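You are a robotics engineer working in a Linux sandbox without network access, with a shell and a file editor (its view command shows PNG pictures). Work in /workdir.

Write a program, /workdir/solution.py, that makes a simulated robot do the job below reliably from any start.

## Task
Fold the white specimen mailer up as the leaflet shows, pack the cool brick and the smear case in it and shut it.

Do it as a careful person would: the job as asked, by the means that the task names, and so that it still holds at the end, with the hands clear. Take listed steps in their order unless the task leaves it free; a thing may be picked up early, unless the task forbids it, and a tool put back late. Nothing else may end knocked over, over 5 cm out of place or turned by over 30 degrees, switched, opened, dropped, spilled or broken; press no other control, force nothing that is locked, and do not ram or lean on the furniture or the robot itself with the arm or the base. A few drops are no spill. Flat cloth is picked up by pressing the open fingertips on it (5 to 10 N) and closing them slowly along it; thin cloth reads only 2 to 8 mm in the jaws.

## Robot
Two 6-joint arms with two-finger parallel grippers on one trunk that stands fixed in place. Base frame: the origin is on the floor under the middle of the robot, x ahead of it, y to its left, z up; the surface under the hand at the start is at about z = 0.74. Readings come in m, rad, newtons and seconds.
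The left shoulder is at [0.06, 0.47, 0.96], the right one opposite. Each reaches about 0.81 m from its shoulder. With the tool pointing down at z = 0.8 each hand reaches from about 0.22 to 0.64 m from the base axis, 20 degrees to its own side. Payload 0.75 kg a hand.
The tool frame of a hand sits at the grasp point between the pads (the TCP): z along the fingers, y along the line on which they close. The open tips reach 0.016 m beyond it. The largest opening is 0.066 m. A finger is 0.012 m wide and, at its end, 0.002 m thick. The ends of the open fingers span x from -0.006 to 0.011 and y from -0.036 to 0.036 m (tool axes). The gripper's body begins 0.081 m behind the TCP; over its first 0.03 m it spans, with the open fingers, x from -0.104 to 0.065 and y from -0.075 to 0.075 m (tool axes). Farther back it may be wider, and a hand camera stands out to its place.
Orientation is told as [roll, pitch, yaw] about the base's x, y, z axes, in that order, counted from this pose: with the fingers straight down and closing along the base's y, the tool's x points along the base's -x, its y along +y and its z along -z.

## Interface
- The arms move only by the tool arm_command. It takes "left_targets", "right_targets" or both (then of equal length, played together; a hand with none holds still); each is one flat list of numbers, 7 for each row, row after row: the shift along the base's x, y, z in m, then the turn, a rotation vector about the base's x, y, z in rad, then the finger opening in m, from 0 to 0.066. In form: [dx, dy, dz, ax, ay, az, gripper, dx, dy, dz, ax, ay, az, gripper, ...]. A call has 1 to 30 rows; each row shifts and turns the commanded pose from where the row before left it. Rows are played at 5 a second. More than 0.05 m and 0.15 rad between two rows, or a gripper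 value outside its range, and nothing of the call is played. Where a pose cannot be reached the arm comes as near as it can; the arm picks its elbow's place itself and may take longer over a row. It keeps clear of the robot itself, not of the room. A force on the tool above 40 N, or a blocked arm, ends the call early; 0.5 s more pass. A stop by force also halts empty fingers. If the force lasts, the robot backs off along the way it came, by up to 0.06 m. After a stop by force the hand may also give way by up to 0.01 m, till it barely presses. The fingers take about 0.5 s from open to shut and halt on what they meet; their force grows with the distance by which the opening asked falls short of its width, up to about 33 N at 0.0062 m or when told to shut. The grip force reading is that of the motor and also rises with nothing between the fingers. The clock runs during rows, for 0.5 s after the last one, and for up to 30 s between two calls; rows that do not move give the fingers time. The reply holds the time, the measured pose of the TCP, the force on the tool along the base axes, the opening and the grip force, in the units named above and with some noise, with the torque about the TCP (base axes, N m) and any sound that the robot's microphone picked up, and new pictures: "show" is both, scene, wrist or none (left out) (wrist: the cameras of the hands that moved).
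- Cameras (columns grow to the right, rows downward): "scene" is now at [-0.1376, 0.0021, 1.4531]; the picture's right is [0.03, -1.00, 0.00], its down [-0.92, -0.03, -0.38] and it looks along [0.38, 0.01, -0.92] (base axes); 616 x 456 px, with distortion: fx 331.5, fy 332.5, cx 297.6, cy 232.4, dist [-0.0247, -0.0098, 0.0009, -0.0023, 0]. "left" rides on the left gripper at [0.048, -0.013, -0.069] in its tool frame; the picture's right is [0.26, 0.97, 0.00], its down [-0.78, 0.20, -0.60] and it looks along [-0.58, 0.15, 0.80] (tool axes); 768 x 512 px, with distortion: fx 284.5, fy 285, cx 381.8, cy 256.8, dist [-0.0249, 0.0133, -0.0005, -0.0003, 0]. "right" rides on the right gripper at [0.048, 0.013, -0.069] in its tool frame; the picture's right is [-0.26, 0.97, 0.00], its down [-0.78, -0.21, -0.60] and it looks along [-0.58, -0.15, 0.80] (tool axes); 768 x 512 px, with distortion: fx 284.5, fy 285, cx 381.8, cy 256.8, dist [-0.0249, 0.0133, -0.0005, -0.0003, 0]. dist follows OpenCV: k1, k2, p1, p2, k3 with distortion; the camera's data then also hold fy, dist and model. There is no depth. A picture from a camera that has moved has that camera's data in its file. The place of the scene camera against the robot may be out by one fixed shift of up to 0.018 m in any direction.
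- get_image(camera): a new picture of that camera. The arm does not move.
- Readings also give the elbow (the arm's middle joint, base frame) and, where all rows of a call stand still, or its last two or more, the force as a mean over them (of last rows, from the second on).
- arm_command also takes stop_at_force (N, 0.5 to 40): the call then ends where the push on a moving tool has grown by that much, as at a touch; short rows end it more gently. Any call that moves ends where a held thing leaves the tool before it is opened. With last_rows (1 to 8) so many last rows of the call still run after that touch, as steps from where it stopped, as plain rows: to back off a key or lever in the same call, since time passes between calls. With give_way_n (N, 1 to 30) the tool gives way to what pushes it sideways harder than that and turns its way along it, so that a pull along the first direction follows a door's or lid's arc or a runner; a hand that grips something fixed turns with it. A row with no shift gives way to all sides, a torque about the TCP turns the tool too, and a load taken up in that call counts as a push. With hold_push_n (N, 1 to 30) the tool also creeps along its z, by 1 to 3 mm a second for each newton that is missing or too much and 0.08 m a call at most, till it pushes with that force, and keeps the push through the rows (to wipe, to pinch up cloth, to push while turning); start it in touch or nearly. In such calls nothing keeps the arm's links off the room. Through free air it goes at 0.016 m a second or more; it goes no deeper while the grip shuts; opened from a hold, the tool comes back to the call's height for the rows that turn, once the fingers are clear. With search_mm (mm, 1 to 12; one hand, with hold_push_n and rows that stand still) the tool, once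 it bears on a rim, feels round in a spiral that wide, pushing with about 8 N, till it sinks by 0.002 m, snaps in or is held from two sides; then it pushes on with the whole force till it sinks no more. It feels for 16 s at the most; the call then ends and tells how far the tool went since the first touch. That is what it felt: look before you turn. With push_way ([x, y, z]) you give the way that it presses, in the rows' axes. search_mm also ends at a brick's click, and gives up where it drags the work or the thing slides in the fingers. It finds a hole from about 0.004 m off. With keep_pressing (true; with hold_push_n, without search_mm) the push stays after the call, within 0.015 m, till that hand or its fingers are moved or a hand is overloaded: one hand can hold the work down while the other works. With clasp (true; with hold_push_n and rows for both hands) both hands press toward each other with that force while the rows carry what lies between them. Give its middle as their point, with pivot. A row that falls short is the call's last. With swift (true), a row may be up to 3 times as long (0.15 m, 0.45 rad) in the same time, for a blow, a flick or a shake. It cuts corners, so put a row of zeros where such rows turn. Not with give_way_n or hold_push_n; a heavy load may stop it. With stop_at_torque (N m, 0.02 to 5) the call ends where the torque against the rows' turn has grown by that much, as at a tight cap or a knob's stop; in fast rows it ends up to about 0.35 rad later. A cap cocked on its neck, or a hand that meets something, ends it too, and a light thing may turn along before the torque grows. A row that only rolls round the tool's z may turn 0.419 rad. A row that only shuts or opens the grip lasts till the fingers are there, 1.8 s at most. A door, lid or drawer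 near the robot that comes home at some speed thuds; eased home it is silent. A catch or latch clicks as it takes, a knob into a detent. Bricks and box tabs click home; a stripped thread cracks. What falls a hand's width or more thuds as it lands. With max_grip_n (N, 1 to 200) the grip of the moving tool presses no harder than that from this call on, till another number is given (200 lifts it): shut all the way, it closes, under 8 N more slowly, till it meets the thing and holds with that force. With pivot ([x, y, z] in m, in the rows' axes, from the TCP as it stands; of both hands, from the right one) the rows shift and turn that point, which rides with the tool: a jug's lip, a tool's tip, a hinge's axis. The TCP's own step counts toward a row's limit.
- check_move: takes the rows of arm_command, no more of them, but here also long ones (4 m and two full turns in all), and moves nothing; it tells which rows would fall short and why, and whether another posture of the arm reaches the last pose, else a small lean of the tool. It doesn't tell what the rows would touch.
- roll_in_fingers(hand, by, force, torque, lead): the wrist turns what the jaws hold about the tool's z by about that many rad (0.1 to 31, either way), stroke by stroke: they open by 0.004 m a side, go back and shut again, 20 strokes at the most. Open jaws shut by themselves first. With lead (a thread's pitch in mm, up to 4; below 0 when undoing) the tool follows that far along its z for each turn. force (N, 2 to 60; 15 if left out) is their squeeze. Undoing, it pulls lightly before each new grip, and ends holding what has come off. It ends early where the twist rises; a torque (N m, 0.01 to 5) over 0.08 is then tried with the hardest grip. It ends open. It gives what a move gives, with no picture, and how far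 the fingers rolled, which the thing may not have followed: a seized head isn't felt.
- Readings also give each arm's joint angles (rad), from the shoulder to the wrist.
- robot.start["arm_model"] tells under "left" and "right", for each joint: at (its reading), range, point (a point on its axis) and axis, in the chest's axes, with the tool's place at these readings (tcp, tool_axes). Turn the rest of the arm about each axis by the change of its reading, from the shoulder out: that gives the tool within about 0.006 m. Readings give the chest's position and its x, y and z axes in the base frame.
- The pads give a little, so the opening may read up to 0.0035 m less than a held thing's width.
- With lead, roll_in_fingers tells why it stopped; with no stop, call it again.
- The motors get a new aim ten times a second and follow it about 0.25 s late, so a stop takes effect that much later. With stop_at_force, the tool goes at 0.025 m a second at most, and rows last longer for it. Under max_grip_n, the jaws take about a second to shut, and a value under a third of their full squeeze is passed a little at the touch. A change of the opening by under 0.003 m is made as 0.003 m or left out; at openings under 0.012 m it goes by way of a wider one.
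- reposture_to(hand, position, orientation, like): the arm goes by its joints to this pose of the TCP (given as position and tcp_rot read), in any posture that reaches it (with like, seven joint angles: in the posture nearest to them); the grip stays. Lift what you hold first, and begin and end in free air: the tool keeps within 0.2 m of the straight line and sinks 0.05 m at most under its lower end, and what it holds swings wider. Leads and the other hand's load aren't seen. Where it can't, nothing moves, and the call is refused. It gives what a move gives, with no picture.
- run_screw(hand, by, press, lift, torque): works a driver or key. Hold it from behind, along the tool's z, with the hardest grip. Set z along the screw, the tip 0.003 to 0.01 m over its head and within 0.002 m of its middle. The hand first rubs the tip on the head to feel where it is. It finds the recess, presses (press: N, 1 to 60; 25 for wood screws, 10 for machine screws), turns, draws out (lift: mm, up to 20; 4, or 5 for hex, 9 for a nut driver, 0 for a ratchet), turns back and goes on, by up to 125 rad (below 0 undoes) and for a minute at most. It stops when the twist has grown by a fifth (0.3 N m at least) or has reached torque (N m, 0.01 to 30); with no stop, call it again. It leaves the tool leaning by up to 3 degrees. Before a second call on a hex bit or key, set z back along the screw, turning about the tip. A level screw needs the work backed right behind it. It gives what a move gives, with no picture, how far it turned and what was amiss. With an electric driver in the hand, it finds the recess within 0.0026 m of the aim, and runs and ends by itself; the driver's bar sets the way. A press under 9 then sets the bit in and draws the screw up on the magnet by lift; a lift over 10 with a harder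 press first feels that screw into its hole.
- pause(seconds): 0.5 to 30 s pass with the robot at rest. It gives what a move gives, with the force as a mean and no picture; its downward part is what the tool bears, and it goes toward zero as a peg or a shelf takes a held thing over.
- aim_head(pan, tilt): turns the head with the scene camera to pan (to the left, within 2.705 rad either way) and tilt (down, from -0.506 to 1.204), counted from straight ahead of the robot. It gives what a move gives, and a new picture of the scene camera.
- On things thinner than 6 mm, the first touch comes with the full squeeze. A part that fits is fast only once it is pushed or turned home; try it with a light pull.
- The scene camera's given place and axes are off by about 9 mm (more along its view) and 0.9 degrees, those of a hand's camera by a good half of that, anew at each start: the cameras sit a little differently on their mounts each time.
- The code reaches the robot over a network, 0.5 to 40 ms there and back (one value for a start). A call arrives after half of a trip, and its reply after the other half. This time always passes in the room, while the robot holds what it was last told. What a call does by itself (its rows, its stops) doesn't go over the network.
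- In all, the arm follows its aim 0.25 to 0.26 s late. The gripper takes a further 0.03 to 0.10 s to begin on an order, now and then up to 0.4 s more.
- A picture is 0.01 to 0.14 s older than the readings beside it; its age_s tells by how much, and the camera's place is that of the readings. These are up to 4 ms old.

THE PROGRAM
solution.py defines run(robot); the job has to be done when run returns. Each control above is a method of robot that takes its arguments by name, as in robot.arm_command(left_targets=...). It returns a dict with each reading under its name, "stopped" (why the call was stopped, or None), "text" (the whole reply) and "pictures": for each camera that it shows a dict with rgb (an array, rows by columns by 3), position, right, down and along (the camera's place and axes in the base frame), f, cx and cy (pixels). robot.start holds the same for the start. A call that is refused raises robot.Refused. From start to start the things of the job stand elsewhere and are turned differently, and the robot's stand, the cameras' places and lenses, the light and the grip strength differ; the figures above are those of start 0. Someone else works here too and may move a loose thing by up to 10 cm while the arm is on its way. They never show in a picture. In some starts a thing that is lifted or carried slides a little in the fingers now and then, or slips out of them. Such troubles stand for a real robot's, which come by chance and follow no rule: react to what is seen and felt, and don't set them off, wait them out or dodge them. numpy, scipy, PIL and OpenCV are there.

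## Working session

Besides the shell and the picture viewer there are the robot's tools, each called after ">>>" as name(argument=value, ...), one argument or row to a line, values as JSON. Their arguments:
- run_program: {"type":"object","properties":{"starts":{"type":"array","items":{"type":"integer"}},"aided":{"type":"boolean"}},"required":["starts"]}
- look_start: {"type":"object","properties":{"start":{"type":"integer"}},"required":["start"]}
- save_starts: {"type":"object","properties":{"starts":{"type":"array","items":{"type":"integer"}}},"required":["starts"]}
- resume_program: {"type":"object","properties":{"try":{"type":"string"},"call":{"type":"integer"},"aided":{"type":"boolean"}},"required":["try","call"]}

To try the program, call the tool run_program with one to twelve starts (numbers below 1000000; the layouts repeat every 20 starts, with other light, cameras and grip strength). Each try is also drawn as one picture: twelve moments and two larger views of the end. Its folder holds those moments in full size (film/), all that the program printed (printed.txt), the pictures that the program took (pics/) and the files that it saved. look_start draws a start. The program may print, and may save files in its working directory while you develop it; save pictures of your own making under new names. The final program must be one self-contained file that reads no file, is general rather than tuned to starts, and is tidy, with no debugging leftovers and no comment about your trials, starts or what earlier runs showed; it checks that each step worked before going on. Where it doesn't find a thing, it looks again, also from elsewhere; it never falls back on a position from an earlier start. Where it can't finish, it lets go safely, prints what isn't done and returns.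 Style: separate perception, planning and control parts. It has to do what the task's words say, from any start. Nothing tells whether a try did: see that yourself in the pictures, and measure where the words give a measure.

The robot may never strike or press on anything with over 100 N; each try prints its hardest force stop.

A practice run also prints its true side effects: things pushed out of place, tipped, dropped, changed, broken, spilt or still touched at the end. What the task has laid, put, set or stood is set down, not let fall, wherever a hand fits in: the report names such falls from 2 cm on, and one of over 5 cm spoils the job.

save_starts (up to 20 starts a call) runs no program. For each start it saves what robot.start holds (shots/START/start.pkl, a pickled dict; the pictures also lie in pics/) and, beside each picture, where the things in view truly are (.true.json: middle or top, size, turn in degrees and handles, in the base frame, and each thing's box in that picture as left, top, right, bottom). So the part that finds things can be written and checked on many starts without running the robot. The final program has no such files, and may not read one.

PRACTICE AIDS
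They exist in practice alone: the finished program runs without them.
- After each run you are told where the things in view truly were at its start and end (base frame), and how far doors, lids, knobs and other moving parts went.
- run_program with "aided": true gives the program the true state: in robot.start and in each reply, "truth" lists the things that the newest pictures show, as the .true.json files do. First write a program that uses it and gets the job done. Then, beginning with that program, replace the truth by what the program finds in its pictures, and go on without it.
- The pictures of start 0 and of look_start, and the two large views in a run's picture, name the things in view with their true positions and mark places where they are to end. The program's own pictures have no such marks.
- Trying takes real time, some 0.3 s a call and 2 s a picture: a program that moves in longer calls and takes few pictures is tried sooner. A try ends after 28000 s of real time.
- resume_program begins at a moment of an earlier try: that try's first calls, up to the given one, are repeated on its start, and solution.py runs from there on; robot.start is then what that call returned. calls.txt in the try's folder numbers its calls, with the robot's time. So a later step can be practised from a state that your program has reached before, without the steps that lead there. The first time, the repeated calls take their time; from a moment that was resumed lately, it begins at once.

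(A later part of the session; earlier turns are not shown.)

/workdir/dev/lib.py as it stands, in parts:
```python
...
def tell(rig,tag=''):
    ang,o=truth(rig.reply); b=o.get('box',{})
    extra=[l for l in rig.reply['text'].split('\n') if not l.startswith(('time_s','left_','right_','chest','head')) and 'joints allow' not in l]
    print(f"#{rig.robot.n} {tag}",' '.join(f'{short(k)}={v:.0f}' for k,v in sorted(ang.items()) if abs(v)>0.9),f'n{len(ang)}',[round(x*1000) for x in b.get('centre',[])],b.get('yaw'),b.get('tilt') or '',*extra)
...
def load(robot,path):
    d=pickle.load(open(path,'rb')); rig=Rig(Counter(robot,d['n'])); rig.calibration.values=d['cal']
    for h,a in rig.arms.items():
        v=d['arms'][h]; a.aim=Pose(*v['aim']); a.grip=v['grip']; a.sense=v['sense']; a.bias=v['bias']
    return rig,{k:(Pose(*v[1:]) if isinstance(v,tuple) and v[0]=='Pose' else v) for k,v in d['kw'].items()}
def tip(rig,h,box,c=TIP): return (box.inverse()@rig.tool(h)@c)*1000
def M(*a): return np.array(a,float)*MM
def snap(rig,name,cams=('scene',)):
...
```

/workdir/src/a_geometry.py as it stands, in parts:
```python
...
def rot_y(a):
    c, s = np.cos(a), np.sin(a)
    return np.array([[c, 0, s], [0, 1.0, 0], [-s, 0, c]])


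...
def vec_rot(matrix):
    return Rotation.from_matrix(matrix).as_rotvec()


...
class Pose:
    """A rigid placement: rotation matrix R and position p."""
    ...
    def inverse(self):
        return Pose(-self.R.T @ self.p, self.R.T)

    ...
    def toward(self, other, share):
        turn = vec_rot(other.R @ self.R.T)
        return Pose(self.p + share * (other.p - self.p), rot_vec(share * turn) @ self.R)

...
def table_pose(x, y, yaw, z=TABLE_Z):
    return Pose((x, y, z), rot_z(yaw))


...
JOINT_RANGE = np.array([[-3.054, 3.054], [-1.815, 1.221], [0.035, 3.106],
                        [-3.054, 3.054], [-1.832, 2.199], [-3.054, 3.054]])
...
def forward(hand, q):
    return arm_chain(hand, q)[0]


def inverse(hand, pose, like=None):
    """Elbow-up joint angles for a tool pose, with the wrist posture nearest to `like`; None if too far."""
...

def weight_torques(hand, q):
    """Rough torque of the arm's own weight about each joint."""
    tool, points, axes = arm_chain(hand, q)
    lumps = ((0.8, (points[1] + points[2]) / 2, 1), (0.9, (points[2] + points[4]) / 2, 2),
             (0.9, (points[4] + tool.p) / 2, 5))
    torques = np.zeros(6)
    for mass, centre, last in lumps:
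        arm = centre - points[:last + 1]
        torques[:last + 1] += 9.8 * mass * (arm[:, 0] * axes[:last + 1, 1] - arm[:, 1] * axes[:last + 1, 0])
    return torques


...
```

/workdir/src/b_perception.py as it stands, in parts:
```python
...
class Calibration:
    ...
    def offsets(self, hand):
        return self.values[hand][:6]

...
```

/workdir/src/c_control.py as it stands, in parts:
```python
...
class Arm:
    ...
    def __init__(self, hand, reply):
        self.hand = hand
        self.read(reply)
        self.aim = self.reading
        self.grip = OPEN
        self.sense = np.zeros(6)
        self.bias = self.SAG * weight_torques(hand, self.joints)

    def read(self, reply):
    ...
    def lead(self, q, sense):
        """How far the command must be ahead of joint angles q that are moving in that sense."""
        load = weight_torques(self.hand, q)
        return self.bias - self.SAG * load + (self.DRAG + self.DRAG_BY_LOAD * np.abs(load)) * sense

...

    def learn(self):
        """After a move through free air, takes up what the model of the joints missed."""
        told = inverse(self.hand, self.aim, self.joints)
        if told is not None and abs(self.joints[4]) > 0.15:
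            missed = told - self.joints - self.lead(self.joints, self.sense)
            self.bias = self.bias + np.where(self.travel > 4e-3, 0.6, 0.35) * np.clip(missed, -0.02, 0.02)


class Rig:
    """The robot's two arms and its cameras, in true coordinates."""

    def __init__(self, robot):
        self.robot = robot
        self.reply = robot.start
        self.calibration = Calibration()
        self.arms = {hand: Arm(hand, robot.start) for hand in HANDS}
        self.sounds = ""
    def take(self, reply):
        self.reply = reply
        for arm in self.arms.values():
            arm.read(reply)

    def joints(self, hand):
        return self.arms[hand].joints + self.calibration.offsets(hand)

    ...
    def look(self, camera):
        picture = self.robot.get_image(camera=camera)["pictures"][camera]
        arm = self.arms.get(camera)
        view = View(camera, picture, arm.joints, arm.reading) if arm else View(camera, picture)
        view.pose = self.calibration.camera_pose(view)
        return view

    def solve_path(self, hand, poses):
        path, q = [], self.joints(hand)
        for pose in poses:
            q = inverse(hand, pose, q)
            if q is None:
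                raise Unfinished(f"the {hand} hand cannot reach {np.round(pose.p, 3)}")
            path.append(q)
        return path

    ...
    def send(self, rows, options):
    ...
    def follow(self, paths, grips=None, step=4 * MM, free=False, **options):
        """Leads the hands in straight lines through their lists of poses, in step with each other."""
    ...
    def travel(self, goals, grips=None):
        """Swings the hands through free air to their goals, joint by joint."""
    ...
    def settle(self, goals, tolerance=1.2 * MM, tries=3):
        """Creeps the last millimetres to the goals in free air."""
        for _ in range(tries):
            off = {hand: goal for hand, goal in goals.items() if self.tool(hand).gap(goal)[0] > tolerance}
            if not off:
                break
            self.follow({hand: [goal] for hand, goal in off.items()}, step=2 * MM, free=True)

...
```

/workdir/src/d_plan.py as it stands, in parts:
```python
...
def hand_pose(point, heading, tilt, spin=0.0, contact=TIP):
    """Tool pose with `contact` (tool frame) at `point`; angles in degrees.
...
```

View /tmp/a.png

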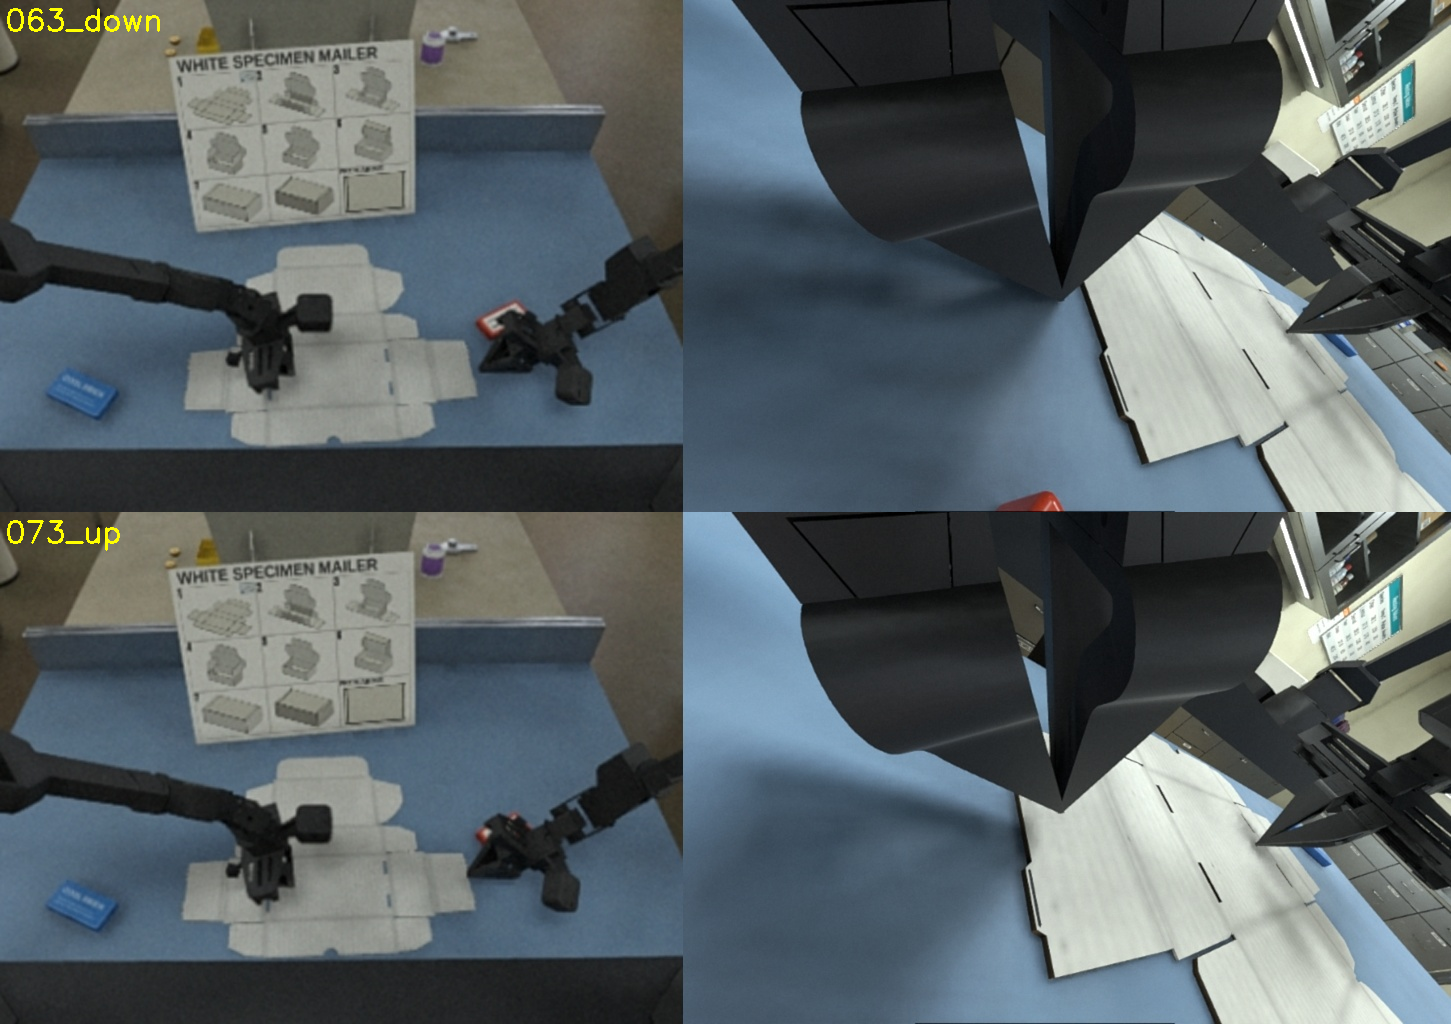

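View /workdir/start0/pics/000_scene.png

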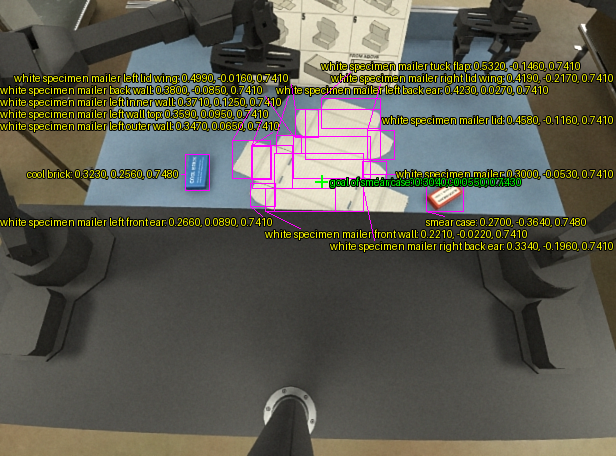

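```bash
cd /workdir && cat > solution.py <<'EOF'
exec(open('/workdir/dev/lib.py').read())
def run(robot):
    rig,kw=load(robot,'/workdir/runs/006_start12/s0.pkl'); B=kw['blank']
    W=0.03; C=M(4,16,16.5)
    L=lambda *p: B@hand_pose(M(*p),-90,20)
    R=lambda *p: B@hand_pose(M(*p),90,25,90,C)
    rig.travel({'left':L(0,30,60),'right':R(0,-226,60)},{'right':W})
    rig.follow({'left':[L(0,30,12)],'right':[R(0,-226,10)]},step=0.01,free=True)
    rig.settle({'left':L(0,30,9),'right':R(0,-226,7)})
    rig.look('scene')
    for zl,z in ((6,5),(4,3),(2,2),(1,1)):
        rig.follow({'left':[L(0,30,zl)],'right':[R(0,-226,z)]},step=0.002)
        print(z,tip(rig,'left',B),rig.arms['left'].force,tip(rig,'right',B,C),rig.arms['right'].force)
    for v,z in ((-224,1.5),(-222,1.5),(-220,1.5),(-218,1.5),(-216,1.5),(-216,4),(-216,8),(-215,14),(-212,24),(-205,36),(-195,46)):
        rig.follow({'right':[R(0,v,z)]},step=0.002)
        tell(rig,f"{v},{z} {tip(rig,'right',B,C)} {rig.arms['right'].force} {rig.arms['left'].force}")
        if z in (8,): snap(rig,'up',('scene','right'))
    snap(rig,'up',('scene','right'))
    rig.follow({'right':[R(0,-240,50)]},step=0.01)
    tell(rig,'released')
EOF
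```

```text
(no output)
```

>>> resume_program(
  try="runs/006_start12",
  call=49,
  aided=true,
)

```text
start 12: the program ran to its end; ended at 113 s after 26 calls; force stops 0; side effects: post box is still touched; picture: runs/008_start12/film.png
truly, at the start (base frame, m): white specimen mailer middle [0.336, 0.004, 0.741], turned -88.0 degrees; cool brick middle [0.305, 0.377, 0.748], turned -115.0 degrees; white specimen mailer inside top [0.34, 0.004, 0.743], turned -88.0 degrees; smear case middle [0.434, -0.285, 0.748], turned 118.0 degrees; white specimen mailer left inner wall middle [0.328, 0.195, 0.741], turned to 0.0 degrees (shut 90.0, open 0.0); white specimen mailer left wall top middle [0.329, 0.164, 0.741], turned to 0.0 degrees (shut 90.0, open 0.0); white specimen mailer left outer wall middle [0.331, 0.131, 0.741], turned to -0.0 degrees (shut 90.0, open 0.0); white specimen mailer left back ear middle [0.415, 0.127, 0.741], turned to 0.0 degrees (shut 90.0, open 0.0); white specimen mailer left front ear middle [0.247, 0.12, 0.741], turned to -0.0 degrees (shut 90.0, open 0.0); white specimen mailer left lid wing middle [0.502, 0.119, 0.741], turned to 0.0 degrees (shut 90.0, open 0.0); white specimen mailer right front ear middle [0.257, -0.119, 0.741], turned to -0.0 degrees (shut 90.0, open 0.0); white specimen mailer back wall middle [0.421, 0.007, 0.741], turned to -0.0 degrees (shut 90.0, open 0.0); white specimen mailer right outer wall middle [0.341, -0.123, 0.741], turned to -0.0 degrees (shut 90.0, open 0.0); white specimen mailer front wall middle [0.251, 0.0, 0.741], turned to 0.0 degrees (shut 90.0, open 0.0); white specimen mailer right wall top middle [0.342, -0.156, 0.741], turned to 0.0 degrees (shut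 90.0, open 0.0); white specimen mailer right inner wall middle [0.344, -0.188, 0.741], turned to 0.0 degrees (shut 90.0, open 0.0)
truly, at the end (base frame, m): white specimen mailer middle [0.337, 0.001, 0.741], turned -88.0 degrees; cool brick middle [0.305, 0.377, 0.748], turned -115.0 degrees; white specimen mailer inside top [0.341, 0.002, 0.743], turned -88.0 degrees; white specimen mailer right inner wall middle [0.345, -0.19, 0.743], turned to 0.0 degrees (shut 90.0, open 0.0); white specimen mailer back wall middle [0.423, 0.005, 0.741], turned to -0.0 degrees (shut 90.0, open 0.0); white specimen mailer front wall middle [0.252, -0.002, 0.742], turned to 0.0 degrees (shut 90.0, open 0.0); white specimen mailer right wall top middle [0.344, -0.158, 0.742], turned to 0.1 degrees (shut 90.0, open 0.0); white specimen mailer left outer wall middle [0.332, 0.129, 0.742], turned to 0.0 degrees (shut 90.0, open 0.0); white specimen mailer right outer wall middle [0.343, -0.126, 0.742], turned to 0.7 degrees (shut 90.0, open 0.0); white specimen mailer left back ear middle [0.416, 0.125, 0.742], turned to 0.0 degrees (shut 90.0, open 0.0); white specimen mailer left front ear middle [0.248, 0.118, 0.742], turned to 0.0 degrees (shut 90.0, open 0.0); white specimen mailer left wall top middle [0.331, 0.161, 0.742], turned to -0.0 degrees (shut 90.0, open 0.0); white specimen mailer right front ear middle [0.258, -0.122, 0.742], turned to 0.0 degrees (shut 90.0, open 0.0); white specimen mailer right back ear middle [0.426, -0.115, 0.742], turned to 0.0 degrees (shut 90.0, open 0.0); white specimen mailer left inner wall middle [0.329, 0.193, 0.742], turned to -0.0 degrees (shut 90.0, open 0.0); white specimen mailer lid middle [0.507, 0.009, 0.741], turned to 0.0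 degrees (shut 90.0, open 0.0)
truly, parts that move: white specimen mailer left inner wall turns from 90 (shut) to 0 (open) degrees: 0 at the start, 0 to 0 on the way, -0 at the end; white specimen mailer left wall top turns from 90 (shut) to 0 (open) degrees: 0 at the start, 0 to 0 on the way, -0 at the end; white specimen mailer left outer wall turns from 90 (shut) to 0 (open) degrees: -0 at the start, -0 to -0 on the way, 0 at the end; white specimen mailer left back ear turns from 90 (shut) to 0 (open) degrees: 0 at the start, 0 to 0 on the way, 0 at the end; white specimen mailer left front ear turns from 90 (shut) to 0 (open) degrees: -0 at the start, -0 to -0 on the way, 0 at the end; white specimen mailer left lid wing turns from 90 (shut) to 0 (open) degrees: 0 at the start, 0 to 0 on the way, 0 at the end; white specimen mailer right front ear turns from 90 (shut) to 0 (open) degrees: -0 at the start, -0 to -0 on the way, 0 at the end; white specimen mailer back wall turns from 90 (shut) to 0 (open) degrees: -0 at the start, -0 to -0 on the way, -0 at the end
5 [ 0.12 30.13  6.36] [-1.8  3.2  1.7] [  -0.83 -229.02    1.92] [-2.1 -1.6  1. ]
3 [ 0.52 29.84  5.29] [-0.1 -0.8  2.5] [  -0.25 -229.59    0.81] [-2.  -1.1  1.7]
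2 [ 0.67 29.77  4.97] [-0.5  1.1 12.2] [   2.13 -228.56    1.07] [-0.4 -0.2  0.6]
1 [ 1.72 28.1   5.06] [-2.4  5.3  7.9] [   1.1  -229.08    0.86] [-2.4 -1.2  0.8]
#60 -224,1.5 [   1.07 -228.94    0.82] [-2.7 -2.2  2.6] [-2.7  5.   7.6]  n12 [337, 2, 741] -88.0 
#61 -222,1.5 [   1.18 -228.67    0.81] [-5.  -6.5  9. ] [-3.9  3.8  7.4]  n12 [337, 2, 741] -88.0 
#62 -220,1.5 [   1.58 -228.14    0.63] [ -8.  -11.4  15.4] [-2.4  5.   7. ]  n12 [337, 2, 741] -88.0 
#63 -218,1.5 [   1.76 -227.84    0.68] [ -7.1 -10.2  14.8] [-3.   4.3  7.5]  n12 [337, 2, 741] -88.0 
#64 -216,1.5 [   2.29 -225.73    0.78] [-5.7 -9.5 11.8] [-3.2  5.3  8.1]  n12 [337, 2, 741] -88.0 
#65 -216,4 [  -0.33 -222.64    1.18] [-0.8 -3.8 -3.2] [-3.3  6.1  8.8]  n12 [337, 1, 741] -88.0 
#66 -216,8 [   0.37 -218.23    6.96] [ 0.8  1.  -2.1] [-2.   4.2  8. ]  n12 [337, 1, 741] -88.0 
#69 -215,14 [  -0.85 -218.34   11.34] [-0.2  0.6 -3.8] [-3.4  4.3  7.5]  n13 [337, 1, 741] -88.0 
#70 -212,24 [  -0.1  -215.03   22.1 ] [-0.4 -0.5 -3. ] [-3.3  4.2  7.8]  n13 [337, 1, 741] -88.0 
#71 -205,36 [  -0.32 -206.13   32.7 ] [ 0.1 -0.2 -3.2] [-3.2  4.4  7. ]  n13 [337, 1, 741] -88.0 
#72 -195,46 [  -0.31 -196.06   43.83] [ 1.7  1.9 -2.8] [-2.7  4.1  7.9]  n13 [337, 1, 741] -88.0 
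#75 released  n13 [337, 1, 741] -88.0
```

```bash
cd /workdir && cat > solution.py <<'EOF'
exec(open('/workdir/dev/lib.py').read())
def run(robot):
    rig,kw=load(robot,'/workdir/runs/006_start12/s0.pkl'); B=kw['blank']
    W=0.03; C=M(4,16,16.5)
    R=lambda *p: B@hand_pose(M(*p),90,25,90,C)
    L=lambda *p: B@hand_pose(M(*p),-90,20)
    rig.travel({'left':L(0,30,60),'right':R(0,-226,60)},{'right':W})
    log=[]
    q0={h:inverse(h,rig.arms[h].aim,rig.arms[h].joints) for h in HANDS}
    seq=[0,10,20,22,24,24,22,20,16,12,8,4,0,-4,-8,-12,-16,-20,-22,-22,-18,-14,-10,-6,-2,2,6,10,14]
    for d in seq:
        rig.send({h:[(forward(h,q0[h]+d*1e-3),rig.arms[h].grip)] for h in HANDS},{})
        print(d,*[np.round((rig.arms[h].joints-q0[h])*1e3,1) for h in HANDS], rig.arms['right'].force)
    rig.take(rig.robot.pause(seconds=5))
    print(d,*[np.round((rig.arms[h].joints-q0[h])*1e3,1) for h in HANDS])
    for h in HANDS: print(q0[h],weight_torques(h,q0[h]))
EOF
```

```text
(no output)
```

>>> resume_program(
  try="runs/006_start12",
  call=49,
)

```text
start 12: the program ran to its end; ended at 109 s after 31 calls; force stops 0; side effects: none; picture: runs/009_start12/film.png
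truly, at the start (base frame, m): white specimen mailer middle [0.336, 0.004, 0.741], turned -88.0 degrees; cool brick middle [0.305, 0.377, 0.748], turned -115.0 degrees; white specimen mailer inside top [0.34, 0.004, 0.743], turned -88.0 degrees; smear case middle [0.434, -0.285, 0.748], turned 118.0 degrees; white specimen mailer left inner wall middle [0.328, 0.195, 0.741], turned to 0.0 degrees (shut 90.0, open 0.0); white specimen mailer left wall top middle [0.329, 0.164, 0.741], turned to 0.0 degrees (shut 90.0, open 0.0); white specimen mailer left outer wall middle [0.331, 0.131, 0.741], turned to -0.0 degrees (shut 90.0, open 0.0); white specimen mailer left back ear middle [0.415, 0.127, 0.741], turned to 0.0 degrees (shut 90.0, open 0.0); white specimen mailer left front ear middle [0.247, 0.12, 0.741], turned to -0.0 degrees (shut 90.0, open 0.0); white specimen mailer left lid wing middle [0.502, 0.119, 0.741], turned to 0.0 degrees (shut 90.0, open 0.0); white specimen mailer right front ear middle [0.257, -0.119, 0.741], turned to -0.0 degrees (shut 90.0, open 0.0); white specimen mailer back wall middle [0.421, 0.007, 0.741], turned to -0.0 degrees (shut 90.0, open 0.0); white specimen mailer right outer wall middle [0.341, -0.123, 0.741], turned to -0.0 degrees (shut 90.0, open 0.0); white specimen mailer front wall middle [0.251, 0.0, 0.741], turned to 0.0 degrees (shut 90.0, open 0.0); white specimen mailer right wall top middle [0.342, -0.156, 0.741], turned to 0.0 degrees (shut 90.0, open 0.0); white specimen mailer right inner wall middle [0.344, -0.188, 0.741], turned to 0.0 degrees (shut 90.0, open 0.0)
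truly, at the end (base frame, m): white specimen mailer middle [0.336, 0.004, 0.741], turned -88.0 degrees; cool brick middle [0.305, 0.377, 0.748], turned -115.0 degrees; white specimen mailer inside top [0.34, 0.004, 0.743], turned -88.0 degrees; white specimen mailer right inner wall middle [0.344, -0.188, 0.741], turned to 0.0 degrees (shut 90.0, open 0.0); white specimen mailer right wall top middle [0.342, -0.156, 0.741], turned to 0.0 degrees (shut 90.0, open 0.0); white specimen mailer front wall middle [0.251, 0.0, 0.741], turned to 0.0 degrees (shut 90.0, open 0.0); white specimen mailer left outer wall middle [0.331, 0.131, 0.741], turned to -0.0 degrees (shut 90.0, open 0.0); white specimen mailer right outer wall middle [0.341, -0.123, 0.741], turned to -0.0 degrees (shut 90.0, open 0.0); white specimen mailer back wall middle [0.421, 0.007, 0.741], turned to -0.0 degrees (shut 90.0, open 0.0); white specimen mailer left front ear middle [0.247, 0.12, 0.741], turned to -0.0 degrees (shut 90.0, open 0.0); white specimen mailer right front ear middle [0.257, -0.119, 0.741], turned to -0.0 degrees (shut 90.0, open 0.0); white specimen mailer left wall top middle [0.329, 0.164, 0.741], turned to 0.0 degrees (shut 90.0, open 0.0); white specimen mailer left back ear middle [0.415, 0.127, 0.741], turned to 0.0 degrees (shut 90.0, open 0.0); white specimen mailer right back ear middle [0.425, -0.112, 0.741], turned to 0.0 degrees (shut 90.0, open 0.0); white specimen mailer left inner wall middle [0.328, 0.195, 0.741], turned to 0.0 degrees (shut 90.0, open 0.0); white specimen mailer lid middle [0.505, 0.011, 0.741], turned to -0.0 degrees (shut 90.0, open 0.0)
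truly, parts that move: white specimen mailer left inner wall turns from 90 (shut) to 0 (open) degrees: 0 at the start, 0 to 0 on the way, 0 at the end; white specimen mailer left wall top turns from 90 (shut) to 0 (open) degrees: 0 at the start, 0 to 0 on the way, 0 at the end; white specimen mailer left outer wall turns from 90 (shut) to 0 (open) degrees: -0 at the start, -0 to -0 on the way, -0 at the end; white specimen mailer left back ear turns from 90 (shut) to 0 (open) degrees: 0 at the start, 0 to 0 on the way, 0 at the end; white specimen mailer left front ear turns from 90 (shut) to 0 (open) degrees: -0 at the start, -0 to -0 on the way, -0 at the end; white specimen mailer left lid wing turns from 90 (shut) to 0 (open) degrees: 0 at the start, 0 to 0 on the way, 0 at the end; white specimen mailer right front ear turns from 90 (shut) to 0 (open) degrees: -0 at the start, -0 to -0 on the way, -0 at the end; white specimen mailer back wall turns from 90 (shut) to 0 (open) degrees: -0 at the start, -0 to -0 on the way, -0 at the end
16.8  21.2  64.8] [ 16.    5.   15.2 -18.4  55.3   9.5] [-0.6  0.5  1.4]
22 [ 32.9  10.1  29.2 -14.6  25.   64.4] [ 14.7   6.3  14.7 -12.5  58.6   0.5] [-0.8 -0.7  1.1]
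20 [ 32.5   9.8  30.  -16.7  23.3  60.6] [ 14.    6.3  14.8 -12.6  59.7  -2. ] [-2.1 -1.3  0.8]
16 [ 26.5   9.5  29.2 -16.4  24.4  50.1] [ 14.6   5.9  15.  -13.4  47.9  -1.4] [-1.2  0.  -0.1]
12 [ 24.2   9.4  20.5 -28.3  20.7  55.8] [ 10.8   5.6  11.5 -26.5  47.5  -0. ] [-1.5 -0.8 -1.9]
8 [ 17.3  10.1  18.3 -26.5  15.6  43.4] [  8.1   6.6   9.3 -26.   40.   -1.1] [ 0.4  0.2 -0.8]
4 [ 16.2   9.8  18.6 -34.1  11.7  40.6] [  1.2   3.8   8.7 -32.   39.2  -1.8] [ 0.4  0.3 -2.3]
0 [ 13.   10.8  11.3 -36.9   6.7  41.7] [  0.7  -1.4   3.4 -47.   38.5  -1.6] [ 0.2  0.6 -2.8]
-4 [  4.6   9.8   5.2 -36.5   5.6  32.2] [ -5.2  -6.   -3.2 -53.2  34.9  -4.4] [ 0.5  1.  -2.3]
-8 [  4.1   9.2   2.7 -45.1  -0.5  32.6] [ -6.6  -8.1  -6.4 -56.8  31.9  -7.6] [ 0.8 -0.6 -1.9]
-12 [  1.8   5.1   0.2 -55.5  -1.8  33. ] [-14.4 -12.4 -10.6 -54.2  29.6 -15.8] [ 0.3  0.8 -2.9]
-16 [ -5.2  -0.1  -5.7 -52.  -10.7  22.4] [-20.2 -13.7 -19.3 -63.7  28.  -17.1] [-0.1 -0.6 -2.5]
-20 [ -9.2  -2.7 -10.4 -53.1 -10.9  16.4] [-24.2 -16.  -24.8 -72.1  25.  -16.8] [-0.3 -0.5 -2.6]
-22 [-11.2  -7.3 -12.  -52.  -13.5  10.6] [-24.3 -19.4 -26.1 -77.1  18.6 -16.4] [ 1.   0.5 -2.3]
-22 [-11.2  -7.3 -12.  -52.  -13.5  10.6] [-24.3 -19.4 -26.1 -77.1  18.6 -16.4] [ 1.2 -0.3 -1.6]
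-18 [-10.5  -7.6 -11.2 -55.  -15.   23.6] [-23.9 -19.7 -25.4 -70.1  17.3 -18.3] [ 2.5  1.3 -1.8]
-14 [ -6.6  -7.7 -10.7 -50.  -13.5  22.8] [-21.4 -19.1 -24.8 -57.8  16.9 -23.9] [ 2.2  1.8 -1.1]
-10 [ -1.7  -7.6  -8.5 -49.9 -13.8  28.4] [-16.4 -19.  -22.5 -55.6  20.1 -21.3] [ 1.6  1.2 -0.4]
-6 [  3.4  -8.   -7.9 -48.2  -4.3  36.2] [-11.8 -19.5 -16.9 -54.2  24.7 -13.2] [ 0.8 -0.3 -0.3]
-2 [  8.5  -7.   -1.  -50.1  -0.1  40.3] [ -7.4 -18.8 -10.2 -46.9  28.5  -9.3] [0.2 0.5 0.4]
2 [  9.4  -7.4   3.7 -39.4   2.9  45.2] [ -5.4 -17.5  -7.2 -38.   33.8 -11.3] [ 0.  -0.7  2.2]
6 [ 14.3  -5.1   6.2 -35.   10.1  49.2] [  0.1 -11.6  -5.6 -42.   35.8  -3.4] [1.3 0.5 1.7]
10 [ 19.7  -1.5   9.4 -31.6  16.5  53.3] [  6.2 -10.9   1.  -40.8  39.5  11.4] [0.1 1.  0.5]
14 [ 21.    3.1  12.6 -18.5  16.3  48.3] [  6.6  -2.6   5.5 -23.6  45.   -0.4] [-0.2  0.1  1.3]
14 [ 20.7   3.5  12.1 -17.   17.6  47.1] [  7.3  -2.5   5.6 -25.1  44.7   1.7]
[ 0.93  0.57  1.63  0.3   0.65 -0.83] [ 0.    8.03  3.48 -0.13  0.23  0.  ]
[0.55 0.28 2.19 0.7  0.57 3.06] [ 0.    5.66  2.65 -0.19 -0.02  0.  ]
```

```bash
cd /workdir && tail -n 12 runs/009_start12/calls.txt | cut -c1-400; head -5 runs/009_start12/printed.txt; ls runs/009_start12
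```

```text
69 96.1 s arm_command
70 96.8 s arm_command
71 97.5 s arm_command
72 98.3 s arm_command
73 99.0 s arm_command
74 99.8 s arm_command
75 100.5 s arm_command
76 101.4 s arm_command
77 102.2 s arm_command
78 103.0 s arm_command
79 103.7 s arm_command
80 109.2 s pause
0 [ 11.2 -13.3   9.  -41.2  10.2  45.6] [  1.3 -24.3  -7.8 -45.3  39.7  -2.1] [1.3 0.3 1.9]
10 [ 18.7  -1.2   8.4 -30.5  15.9  47.7] [  3.  -14.6   4.4 -31.   39.7  -0.2] [-0.8 -0.7  1.2]
20 [ 29.4   5.8  21.7 -19.2  19.4  57.8] [ 12.3   0.6  12.3 -16.5  49.5   2.8] [-0.3  0.4  0.6]
22 [ 30.1   5.7  28.8 -16.3  19.4  58.8] [ 12.9   2.3  12.8 -18.9  55.4   8. ] [ 0.2 -0.4  0.3]
24 [ 33.3   9.4  28.2 -16.8  21.4  64.8] [ 15.8   5.2  15.  -18.4  55.4   9.5] [-0.3 -0.1  1.4]
calls.txt
film
film.png
printed.txt
solution.py
```

```bash
cd /workdir && cat > solution.py <<'EOF'
exec(open('/workdir/dev/lib.py').read())
def run(robot):
    rig,kw=load(robot,'/workdir/runs/006_start12/s0.pkl'); B=kw['blank']
    W=0.03; C=M(4,16,16.5)
    R=lambda *p: B@hand_pose(M(*p),90,25,90,C)
    L=lambda *p: B@hand_pose(M(*p),-90,20)
    rig.travel({'left':L(0,30,60),'right':R(0,-226,60)},{'right':W})
    def raw(l,r,n=1):
        rig.take(rig.robot.arm_command(show='none',left_targets=(list(l)+[0.0])*n,right_targets=(list(r)+[W])*n))
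    raw([0,0,0.02,0,0,0],[0,0,0.02,0,0,0])
    p0={h:rig.arms[h].reading for h in HANDS}
    def pr(t): print(t,*[np.round(np.r_[rig.arms[h].reading.p-p0[h].p,vec_rot(rig.arms[h].reading.R@p0[h].R.T)]*1e3,1) for h in HANDS])
    for k in range(12):
        raw([0,0,0.0005,0,0,0],[0,0,0.002,0,0,0]); pr(k)
    for k in range(6):
        raw([0,0,0.0005,0,0,0],[0,0,0.001,0,0,0],4); pr(k)
    for k in range(4):
        raw([0,0,0.0,0,0,0],[0,0,0.00001,0,0,0],1); pr(k)
EOF
```

```text
(no output)
```

>>> resume_program(
  try="runs/006_start12",
  call=49,
)

```text
start 12: the program ran to its end; ended at 102 s after 24 calls; force stops 0; side effects: none; picture: runs/010_start12/film.png
truly, at the start (base frame, m): white specimen mailer middle [0.336, 0.004, 0.741], turned -88.0 degrees; cool brick middle [0.305, 0.377, 0.748], turned -115.0 degrees; white specimen mailer inside top [0.34, 0.004, 0.743], turned -88.0 degrees; smear case middle [0.434, -0.285, 0.748], turned 118.0 degrees; white specimen mailer left inner wall middle [0.328, 0.195, 0.741], turned to 0.0 degrees (shut 90.0, open 0.0); white specimen mailer left wall top middle [0.329, 0.164, 0.741], turned to 0.0 degrees (shut 90.0, open 0.0); white specimen mailer left outer wall middle [0.331, 0.131, 0.741], turned to -0.0 degrees (shut 90.0, open 0.0); white specimen mailer left back ear middle [0.415, 0.127, 0.741], turned to 0.0 degrees (shut 90.0, open 0.0); white specimen mailer left front ear middle [0.247, 0.12, 0.741], turned to -0.0 degrees (shut 90.0, open 0.0); white specimen mailer left lid wing middle [0.502, 0.119, 0.741], turned to 0.0 degrees (shut 90.0, open 0.0); white specimen mailer right front ear middle [0.257, -0.119, 0.741], turned to -0.0 degrees (shut 90.0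, open 0.0); white specimen mailer back wall middle [0.421, 0.007, 0.741], turned to -0.0 degrees (shut 90.0, open 0.0); white specimen mailer right outer wall middle [0.341, -0.123, 0.741], turned to -0.0 degrees (shut 90.0, open 0.0); white specimen mailer front wall middle [0.251, 0.0, 0.741], turned to 0.0 degrees (shut 90.0, open 0.0); white specimen mailer right wall top middle [0.342, -0.156, 0.741], turned to 0.0 degrees (shut 90.0, open 0.0); white specimen mailer right inner wall middle [0.344, -0.188, 0.741], turned to 0.0 degrees (shut 90.0, open 0.0)
truly, at the end (base frame, m): white specimen mailer middle [0.336, 0.004, 0.741], turned -88.0 degrees; cool brick middle [0.305, 0.377, 0.748], turned -115.0 degrees; white specimen mailer inside top [0.34, 0.004, 0.743], turned -88.0 degrees; smear case middle [0.434, -0.285, 0.748], turned 118.0 degrees; white specimen mailer right inner wall middle [0.344, -0.188, 0.741], turned to 0.0 degrees (shut 90.0, open 0.0); white specimen mailer front wall middle [0.251, 0.0, 0.741], turned to 0.0 degrees (shut 90.0, open 0.0); white specimen mailer left outer wall middle [0.331, 0.131, 0.741], turned to -0.0 degrees (shut 90.0, open 0.0); white specimen mailer back wall middle [0.421, 0.007, 0.741], turned to -0.0 degrees (shut 90.0, open 0.0); white specimen mailer right wall top middle [0.342, -0.156, 0.741], turned to 0.0 degrees (shut 90.0, open 0.0); white specimen mailer left front ear middle [0.247, 0.12, 0.741], turned to -0.0 degrees (shut 90.0, open 0.0); white specimen mailer left back ear middle [0.415, 0.127, 0.741], turned to 0.0 degrees (shut 90.0, open 0.0); white specimen mailer right outer wall middle [0.341, -0.123, 0.741], turned to -0.0 degrees (shut 90.0, open 0.0); white specimen mailer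 left wall top middle [0.329, 0.164, 0.741], turned to 0.0 degrees (shut 90.0, open 0.0); white specimen mailer right front ear middle [0.257, -0.119, 0.741], turned to -0.0 degrees (shut 90.0, open 0.0); white specimen mailer left inner wall middle [0.328, 0.195, 0.741], turned to 0.0 degrees (shut 90.0, open 0.0); white specimen mailer right back ear middle [0.425, -0.112, 0.741], turned to 0.0 degrees (shut 90.0, open 0.0)
truly, parts that move: white specimen mailer left inner wall turns from 90 (shut) to 0 (open) degrees: 0 at the start, 0 to 0 on the way, 0 at the end; white specimen mailer left wall top turns from 90 (shut) to 0 (open) degrees: 0 at the start, 0 to 0 on the way, 0 at the end; white specimen mailer left outer wall turns from 90 (shut) to 0 (open) degrees: -0 at the start, -0 to -0 on the way, -0 at the end; white specimen mailer left back ear turns from 90 (shut) to 0 (open) degrees: 0 at the start, 0 to 0 on the way, 0 at the end; white specimen mailer left front ear turns from 90 (shut) to 0 (open) degrees: -0 at the start, -0 to -0 on the way, -0 at the end; white specimen mailer left lid wing turns from 90 (shut) to 0 (open) degrees: 0 at the start, 0 to 0 on the way, 0 at the end; white specimen mailer right front ear turns from 90 (shut) to 0 (open) degrees: -0 at the start, -0 to -0 on the way, -0 at the end; white specimen mailer back wall turns from 90 (shut) to 0 (open) degrees: -0 at the start, -0 to -0 on the way, -0 at the end
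0 [ 0.4 -0.1  0.6  0.   0.   0. ] [-0.2 -0.2  2.5  2.   0.2  2. ]
1 [ 0.3  0.1  0.8  2.   0.  -0. ] [ 0.4 -0.9  3.5  2.   0.2  2. ]
2 [0.2 0.2 1.1 0.  0.  0. ] [-0.1 -1.4  5.4 -0.2  2.   2. ]
3 [ 0.   0.4  1.3  2.   0.  -0. ] [ 1.6 -1.   7.9 10.9 -7.8  7.1]
4 [ 0.   0.5  2.1  2.   0.  -0. ] [ 1.7 -1.5  9.  12.5 -3.7  3.1]
5 [-0.5  0.8  3.3  2.   0.  -0. ] [ 1.8 -2.3 10.5 12.5 -3.7  3.1]
6 [-0.4  0.7  3.8  2.   0.  -0. ] [ 1.6 -2.4 10.4 12.3 -1.7  1. ]
7 [-0.4  0.7  3.8  2.   0.  -0. ] [ 1.8 -2.2 12.3 12.6 -4.7  1.1]
8 [ 0.2  0.5  4.4  2.   0.  -0. ] [ 1.4 -2.7 13.9 16.2 -1.3  2.1]
9 [ 0.4  0.3  4.8  2.   0.  -0. ] [ 1.8 -2.7 15.5 18.4 -3.   1.1]
10 [ 0.5 -0.1  6.8 -2.  -1.9  0.6] [ 1.3 -2.9 18.  18.7 -5.   5.1]
11 [ 0.5 -0.1  6.8 -2.  -1.9  0.6] [ 1.3 -3.4 20.  21.6 -4.7  7.1]
0 [ 0.4  0.4  8.1  0.  -0.   2. ] [ 0.6 -4.4 21.9 21.3 -1.6  9.1]
1 [ 0.7  0.1 10.4  0.  -0.   4. ] [ 1.8 -4.9 25.6 30.7 -4.6 12.2]
2 [ 0.8  0.  12.9 -2.  -1.9  2.6] [ 1.3 -5.5 29.2 31.7 -4.4 13.2]
3 [ 0.1  0.8 14.1  2.   0.   3. ] [ 0.6 -6.7 32.  30.6 -3.6 12.2]
4 [-0.1  0.8 15.5  2.   0.   3. ] [ 0.3 -6.8 32.  30.4 -1.6 12.1]
5 [ 0.1  0.6 16.7  2.   1.9  2.4] [ 0.9 -7.2 36.3 39.9 -5.5 16.3]
0 [ 0.1  0.6 16.7  2.   1.9  2.4] [ 1.  -6.9 36.8 41.1 -7.3 16.3]
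1 [ 0.1  0.6 16.7  2.   1.9  2.4] [ 1.  -6.9 36.8 41.1 -7.3 16.3]
2 [ 0.1  0.6 16.7  2.   1.9  2.4] [ 1.  -6.9 36.8 41.1 -7.3 16.3]
3 [ 0.1  0.6 16.8  2.   1.9  2.4] [ 1.  -6.9 36.8 41.1 -7.3 16.3]
```

```bash
cd /workdir && python - <<'EOF'
import re
p='src/c_control.py'; s=open(p).read()
s=s.replace("""        self.sense = np.zeros(6)
        self.bias = self.SAG * weight_torques(hand, self.joints)
""","""        self.sense = np.zeros(6)
""")
s=s.replace("return self.bias - self.SAG * load + (self.DRAG","return -self.SAG * load + (self.DRAG")
old=s[s.index("    def learn(self):"):s.index("class Rig:")]
new='''    def learn(self):
        """After a move through free air, corrects the record of the command by where the arm came to rest."""
        told = inverse(self.hand, self.aim, self.joints)
        implied = self.joints + self.lead(self.joints, self.sense)
        if told is None or abs(self.joints[4]) < 0.15:
            self.aim = self.aim.toward(forward(self.hand, implied), 0.5)
        else:
            missed = implied - told
            trust = np.where((self.travel > 6e-3) | (np.abs(missed) > 0.012), 0.85, 0.4)
            self.aim = forward(self.hand, told + trust * missed)


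'''
s=s.replace(old,new)
s=s.replace("""            if q is None:
                raise Unfinished""","""            if q is None or joint_margin(q - self.calibration.offsets(hand)) < 0.02:
                raise Unfinished""")
open(p,'w').write(s)
p='src/a_geometry.py'; s=open(p).read()
s=s.replace('''def weight_torques(''','''def joint_margin(q):
    return min((q - JOINT_RANGE[:, 0]).min(), (JOINT_RANGE[:, 1] - q).min())


def weight_torques(''')
open(p,'w').write(s)
p='dev/lib.py'; s=open(p).read()
s=s.replace("; a.bias=v['bias']","")
open(p,'w').write(s)
EOF
cat > solution.py <<'EOF'
exec(open('/workdir/dev/lib.py').read())
def run(robot):
    rig,kw=load(robot,'/workdir/runs/006_start12/s0.pkl'); B=kw['blank']
    W=0.03; C=M(4,-16,16.5)
    L=lambda *p: B@hand_pose(M(*p),-90,20)
    R=lambda *p: B@hand_pose(M(*p),90,5,-90,C)
    rig.travel({'left':L(0,30,60),'right':R(0,-226,60)},{'right':W})
    rig.follow({'left':[L(0,30,22)],'right':[R(0,-226,20)]},step=0.01,free=True)
    rig.follow({'left':[L(0,30,10)],'right':[R(0,-226,8)]},step=0.004,free=True)
    rig.look('scene')
    for zl,z in ((7,5),(4,3),(2,2),(1,1),(1,0)):
        rig.follow({'left':[L(0,30,zl)],'right':[R(0,-226,z)]},step=0.002)
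        print(z,tip(rig,'left',B),rig.arms['left'].force,tip(rig,'right',B,C),rig.arms['right'].force)
    for v,z in ((-224,.5),(-222,.5),(-220,.5),(-218,.5),(-216,.5),(-216,2),(-216,4),(-216,6),(-216,9),(-215,14),(-212,24),(-205,36),(-195,46)):
        rig.follow({'right':[R(0,v,z)]},step=0.002)
        tell(rig,f"{v},{z} {tip(rig,'right',B,C)} {rig.arms['right'].force} {rig.arms['left'].force}")
        if z in (9,): snap(rig,'up',('scene','right'))
    snap(rig,'up',('scene','right'))
    rig.follow({'right':[R(0,-240,50)]},step=0.01)
    tell(rig,'released')
EOF
```

```text
(no output)
```

>>> resume_program(
  try="runs/006_start12",
  call=49,
  aided=true,
)

```text
start 12: the program ran to its end; ended at 110 s after 27 calls; force stops 0; side effects: post box is still touched; picture: runs/011_start12/film.png
truly, at the start (base frame, m): white specimen mailer middle [0.336, 0.004, 0.741], turned -88.0 degrees; cool brick middle [0.305, 0.377, 0.748], turned -115.0 degrees; white specimen mailer inside top [0.34, 0.004, 0.743], turned -88.0 degrees; smear case middle [0.434, -0.285, 0.748], turned 118.0 degrees; white specimen mailer left inner wall middle [0.328, 0.195, 0.741], turned to 0.0 degrees (shut 90.0, open 0.0); white specimen mailer left wall top middle [0.329, 0.164, 0.741], turned to 0.0 degrees (shut 90.0, open 0.0); white specimen mailer left outer wall middle [0.331, 0.131, 0.741], turned to -0.0 degrees (shut 90.0, open 0.0); white specimen mailer left back ear middle [0.415, 0.127, 0.741], turned to 0.0 degrees (shut 90.0, open 0.0); white specimen mailer left front ear middle [0.247, 0.12, 0.741], turned to -0.0 degrees (shut 90.0, open 0.0); white specimen mailer left lid wing middle [0.502, 0.119, 0.741], turned to 0.0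 degrees (shut 90.0, open 0.0); white specimen mailer right front ear middle [0.257, -0.119, 0.741], turned to -0.0 degrees (shut 90.0, open 0.0); white specimen mailer back wall middle [0.421, 0.007, 0.741], turned to -0.0 degrees (shut 90.0, open 0.0); white specimen mailer right outer wall middle [0.341, -0.123, 0.741], turned to -0.0 degrees (shut 90.0, open 0.0); white specimen mailer front wall middle [0.251, 0.0, 0.741], turned to 0.0 degrees (shut 90.0, open 0.0); white specimen mailer right wall top middle [0.342, -0.156, 0.741], turned to 0.0 degrees (shut 90.0, open 0.0); white specimen mailer right inner wall middle [0.344, -0.188, 0.741], turned to 0.0 degrees (shut 90.0, open 0.0)
truly, at the end (base frame, m): white specimen mailer middle [0.338, 0.004, 0.741], turned -87.0 degrees; cool brick middle [0.305, 0.377, 0.748], turned -115.0 degrees; white specimen mailer inside top [0.342, 0.004, 0.743], turned -87.0 degrees; smear case middle [0.434, -0.285, 0.748], turned 118.0 degrees; white specimen mailer right inner wall middle [0.347, -0.187, 0.742], turned to -0.2 degrees (shut 90.0, open 0.0); white specimen mailer front wall middle [0.253, 0.0, 0.742], turned to 0.0 degrees (shut 90.0, open 0.0); white specimen mailer right wall top middle [0.346, -0.156, 0.742], turned to -0.2 degrees (shut 90.0, open 0.0); white specimen mailer back wall middle [0.423, 0.008, 0.742], turned to 0.0 degrees (shut 90.0, open 0.0); white specimen mailer left outer wall middle [0.331, 0.131, 0.742], turned to 0.0 degrees (shut 90.0, open 0.0); white specimen mailer right outer wall middle [0.344, -0.123, 0.742], turned to 0.2 degrees (shut 90.0, open 0.0); white specimen mailer left front ear middle [0.248, 0.12, 0.742], turned to 0.0 degrees (shut 90.0, open 0.0);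 white specimen mailer left back ear middle [0.416, 0.128, 0.742], turned to 0.0 degrees (shut 90.0, open 0.0); white specimen mailer left wall top middle [0.33, 0.164, 0.742], turned to -0.0 degrees (shut 90.0, open 0.0); white specimen mailer right back ear middle [0.428, -0.111, 0.742], turned to 0.0 degrees (shut 90.0, open 0.0); white specimen mailer right front ear middle [0.26, -0.12, 0.742], turned to 0.0 degrees (shut 90.0, open 0.0); white specimen mailer left inner wall middle [0.328, 0.196, 0.742], turned to -0.0 degrees (shut 90.0, open 0.0)
truly, parts that move: white specimen mailer left inner wall turns from 90 (shut) to 0 (open) degrees: 0 at the start, 0 to 0 on the way, -0 at the end; white specimen mailer left wall top turns from 90 (shut) to 0 (open) degrees: 0 at the start, 0 to 0 on the way, -0 at the end; white specimen mailer left outer wall turns from 90 (shut) to 0 (open) degrees: -0 at the start, -0 to -0 on the way, 0 at the end; white specimen mailer left back ear turns from 90 (shut) to 0 (open) degrees: 0 at the start, 0 to 0 on the way, 0 at the end; white specimen mailer left front ear turns from 90 (shut) to 0 (open) degrees: -0 at the start, -0 to -0 on the way, 0 at the end; white specimen mailer left lid wing turns from 90 (shut) to 0 (open) degrees: 0 at the start, 0 to 0 on the way, 0 at the end; white specimen mailer right front ear turns from 90 (shut) to 0 (open) degrees: -0 at the start, -0 to -0 on the way, 0 at the end; white specimen mailer back wall turns from 90 (shut) to 0 (open) degrees: -0 at the start, -0 to -0 on the way, 0 at the end
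5 [-0.64 30.77  5.96] [-1.8  3.5  2.1] [   1.49 -223.69    5.27] [-1.4 -1.8  1.2]
3 [ 0.38 29.18  5.08] [-3.7  4.3  4.3] [   0.01 -224.74    2.46] [ 0.1 -0.1  0.6]
2 [ 0.98 28.39  4.8 ] [0.1 1.9 7.5] [  -0.26 -226.67    1.5 ] [0.7 0.7 1.8]
1 [ 1.   28.41  4.79] [-0.5  1.4  7.7] [   1.33 -226.96    0.44] [-3.2 -1.9  0.2]
0 [ 1.09 28.41  4.69] [-0.6  1.1  8.6] [   2.09 -226.53    0.15] [ 1.2  0.9 11.9]
#59 -224,0.5 [   1.76 -225.73    0.43] [-0.9 -2.2  2.3] [-2.   2.9 10.3]  n12 [337, 3, 741] -88.0 
#60 -222,0.5 [   1.8  -222.82    0.51] [-3.7 -2.7  1.9] [-0.2  2.  10.2]  n12 [337, 3, 741] -88.0 
#61 -220,0.5 [   1.58 -222.25    0.42] [-2.8 -4.   2.4] [-0.9  2.5  9.8]  n12 [337, 3, 741] -88.0 
#62 -218,0.5 [   1.63 -222.07    0.4 ] [-4.3 -6.4  4.3] [-0.9  1.4  9.2]  n12 [337, 3, 741] -88.0 
#63 -216,0.5 [   2.59 -221.76    0.28] [-4.7 -8.8 14.3] [-0.2  1.9 10.1]  n12 [337, 3, 741] -87.0 
#64 -216,2 [   4.32 -220.37    0.87] [ 1.1 -4.1 -1.6] [-1.1  1.5  8.7]  n12 [338, 4, 741] -87.0 
#65 -216,4 [   2.86 -220.66    3.65] [ 5.   1.5 -2.5] [-2.   2.8 10.6] RO=1 n12 [338, 4, 741] -87.0 
#66 -216,6 [   2.44 -220.6     4.99] [ 0.5 -2.7 -3. ] [-0.1  2.  10.4] RO=2 n12 [337, 4, 741] -87.0 
#67 -216,9 [   2.64 -220.39    8.74] [ 1.7 -1.6 -2.1] [ 0.  2. 10.] RO=3 RT=1 n12 [338, 4, 741] -87.0 
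#70 -215,14 [   2.62 -219.99   13.32] [ 0.5 -2.8 -3.9] [-1.3  3.3 10.4] RI=2 RO=4 RT=2 n12 [338, 4, 741] -87.0 
#71 -212,24 [   3.34 -218.01   22.85] [ 0.4 -2.5 -3.5] [-1.   2.1 10.3] RI=4 RO=6 RT=5 n12 [338, 4, 741] -87.0 
#72 -205,36 [   3.5  -214.13   35.05] [-0.4 -5.4 -2.2] [0.1 2.6 9.9] RI=9 RO=8 RT=9 n12 [338, 4, 741] -87.0 
#73 -195,46 [  -1.23 -194.89   47.97] [ 1.1  0.7 -3.5] [-0.5  1.4  8.3]  n12 [338, 4, 741] -87.0 
#76 released  n12 [338, 4, 741] -87.0
```

```bash
cd /workdir && cat > solution.py <<'EOF'
exec(open('/workdir/dev/lib.py').read())
def run(robot):
    rig,kw=load(robot,'/workdir/runs/006_start12/s0.pkl'); B=kw['blank']
    W=0.06; C=M(-1,-31,16.5)
    L=lambda *p: B@hand_pose(M(*p),-90,30,180)
    def R(u,w,lean=0):
        P=hand_pose(M(0,0,0),90,15,-180,C); P=Pose(M(u,-40,w),rot_y(np.radians(lean)))@P
        return B@P
    print(R(0,0).R, B.inverse()@R(0,0)@M(-1,31,16.5), B.inverse()@R(0,0)@M(9,-31,16.5))
    rig.travel({'left':L(20,50,100),'right':R(-120,100)},{'right':W})
    rig.follow({'left':[L(20,50,22)],'right':[R(-120,20)]},step=0.01,free=True)
    snap(rig,'a',('scene','left'))
EOF
cat > /tmp/t.py <<'EOF'
exec(open('/workdir/dev/lib.py').read())
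for spin in (0,-180,-90):
    P=hand_pose(M(0,0,0),90,15,spin); print(spin,P.R, inverse('right',table_pose(.22,-.04,0)@P))
    P=hand_pose(M(0,0,0),-90,30,-spin); print(inverse('left',table_pose(.34,.05,0)@P))
EOF
python /tmp/t.py
```

```text
0 [[-0.   -1.    0.  ]
 [-0.97  0.    0.26]
 [-0.26  0.   -0.97]] [ 1.17  0.58  1.85  0.22  0.48 -0.59]
[ 0.84  0.66  1.79  0.9   0.44 -1.51]
-180 [[-0.    1.    0.  ]
 [ 0.97  0.    0.26]
 [ 0.26  0.   -0.97]] [1.16 0.57 1.88 0.23 0.46 2.53]
[0.83 0.66 1.82 0.94 0.43 1.58]
-90 [[-1.   -0.    0.  ]
 [ 0.    0.97  0.26]
 [-0.    0.26 -0.97]] [1.16 0.58 1.86 0.23 0.47 0.96]
[0.83 0.66 1.79 0.91 0.44 0.04]
```

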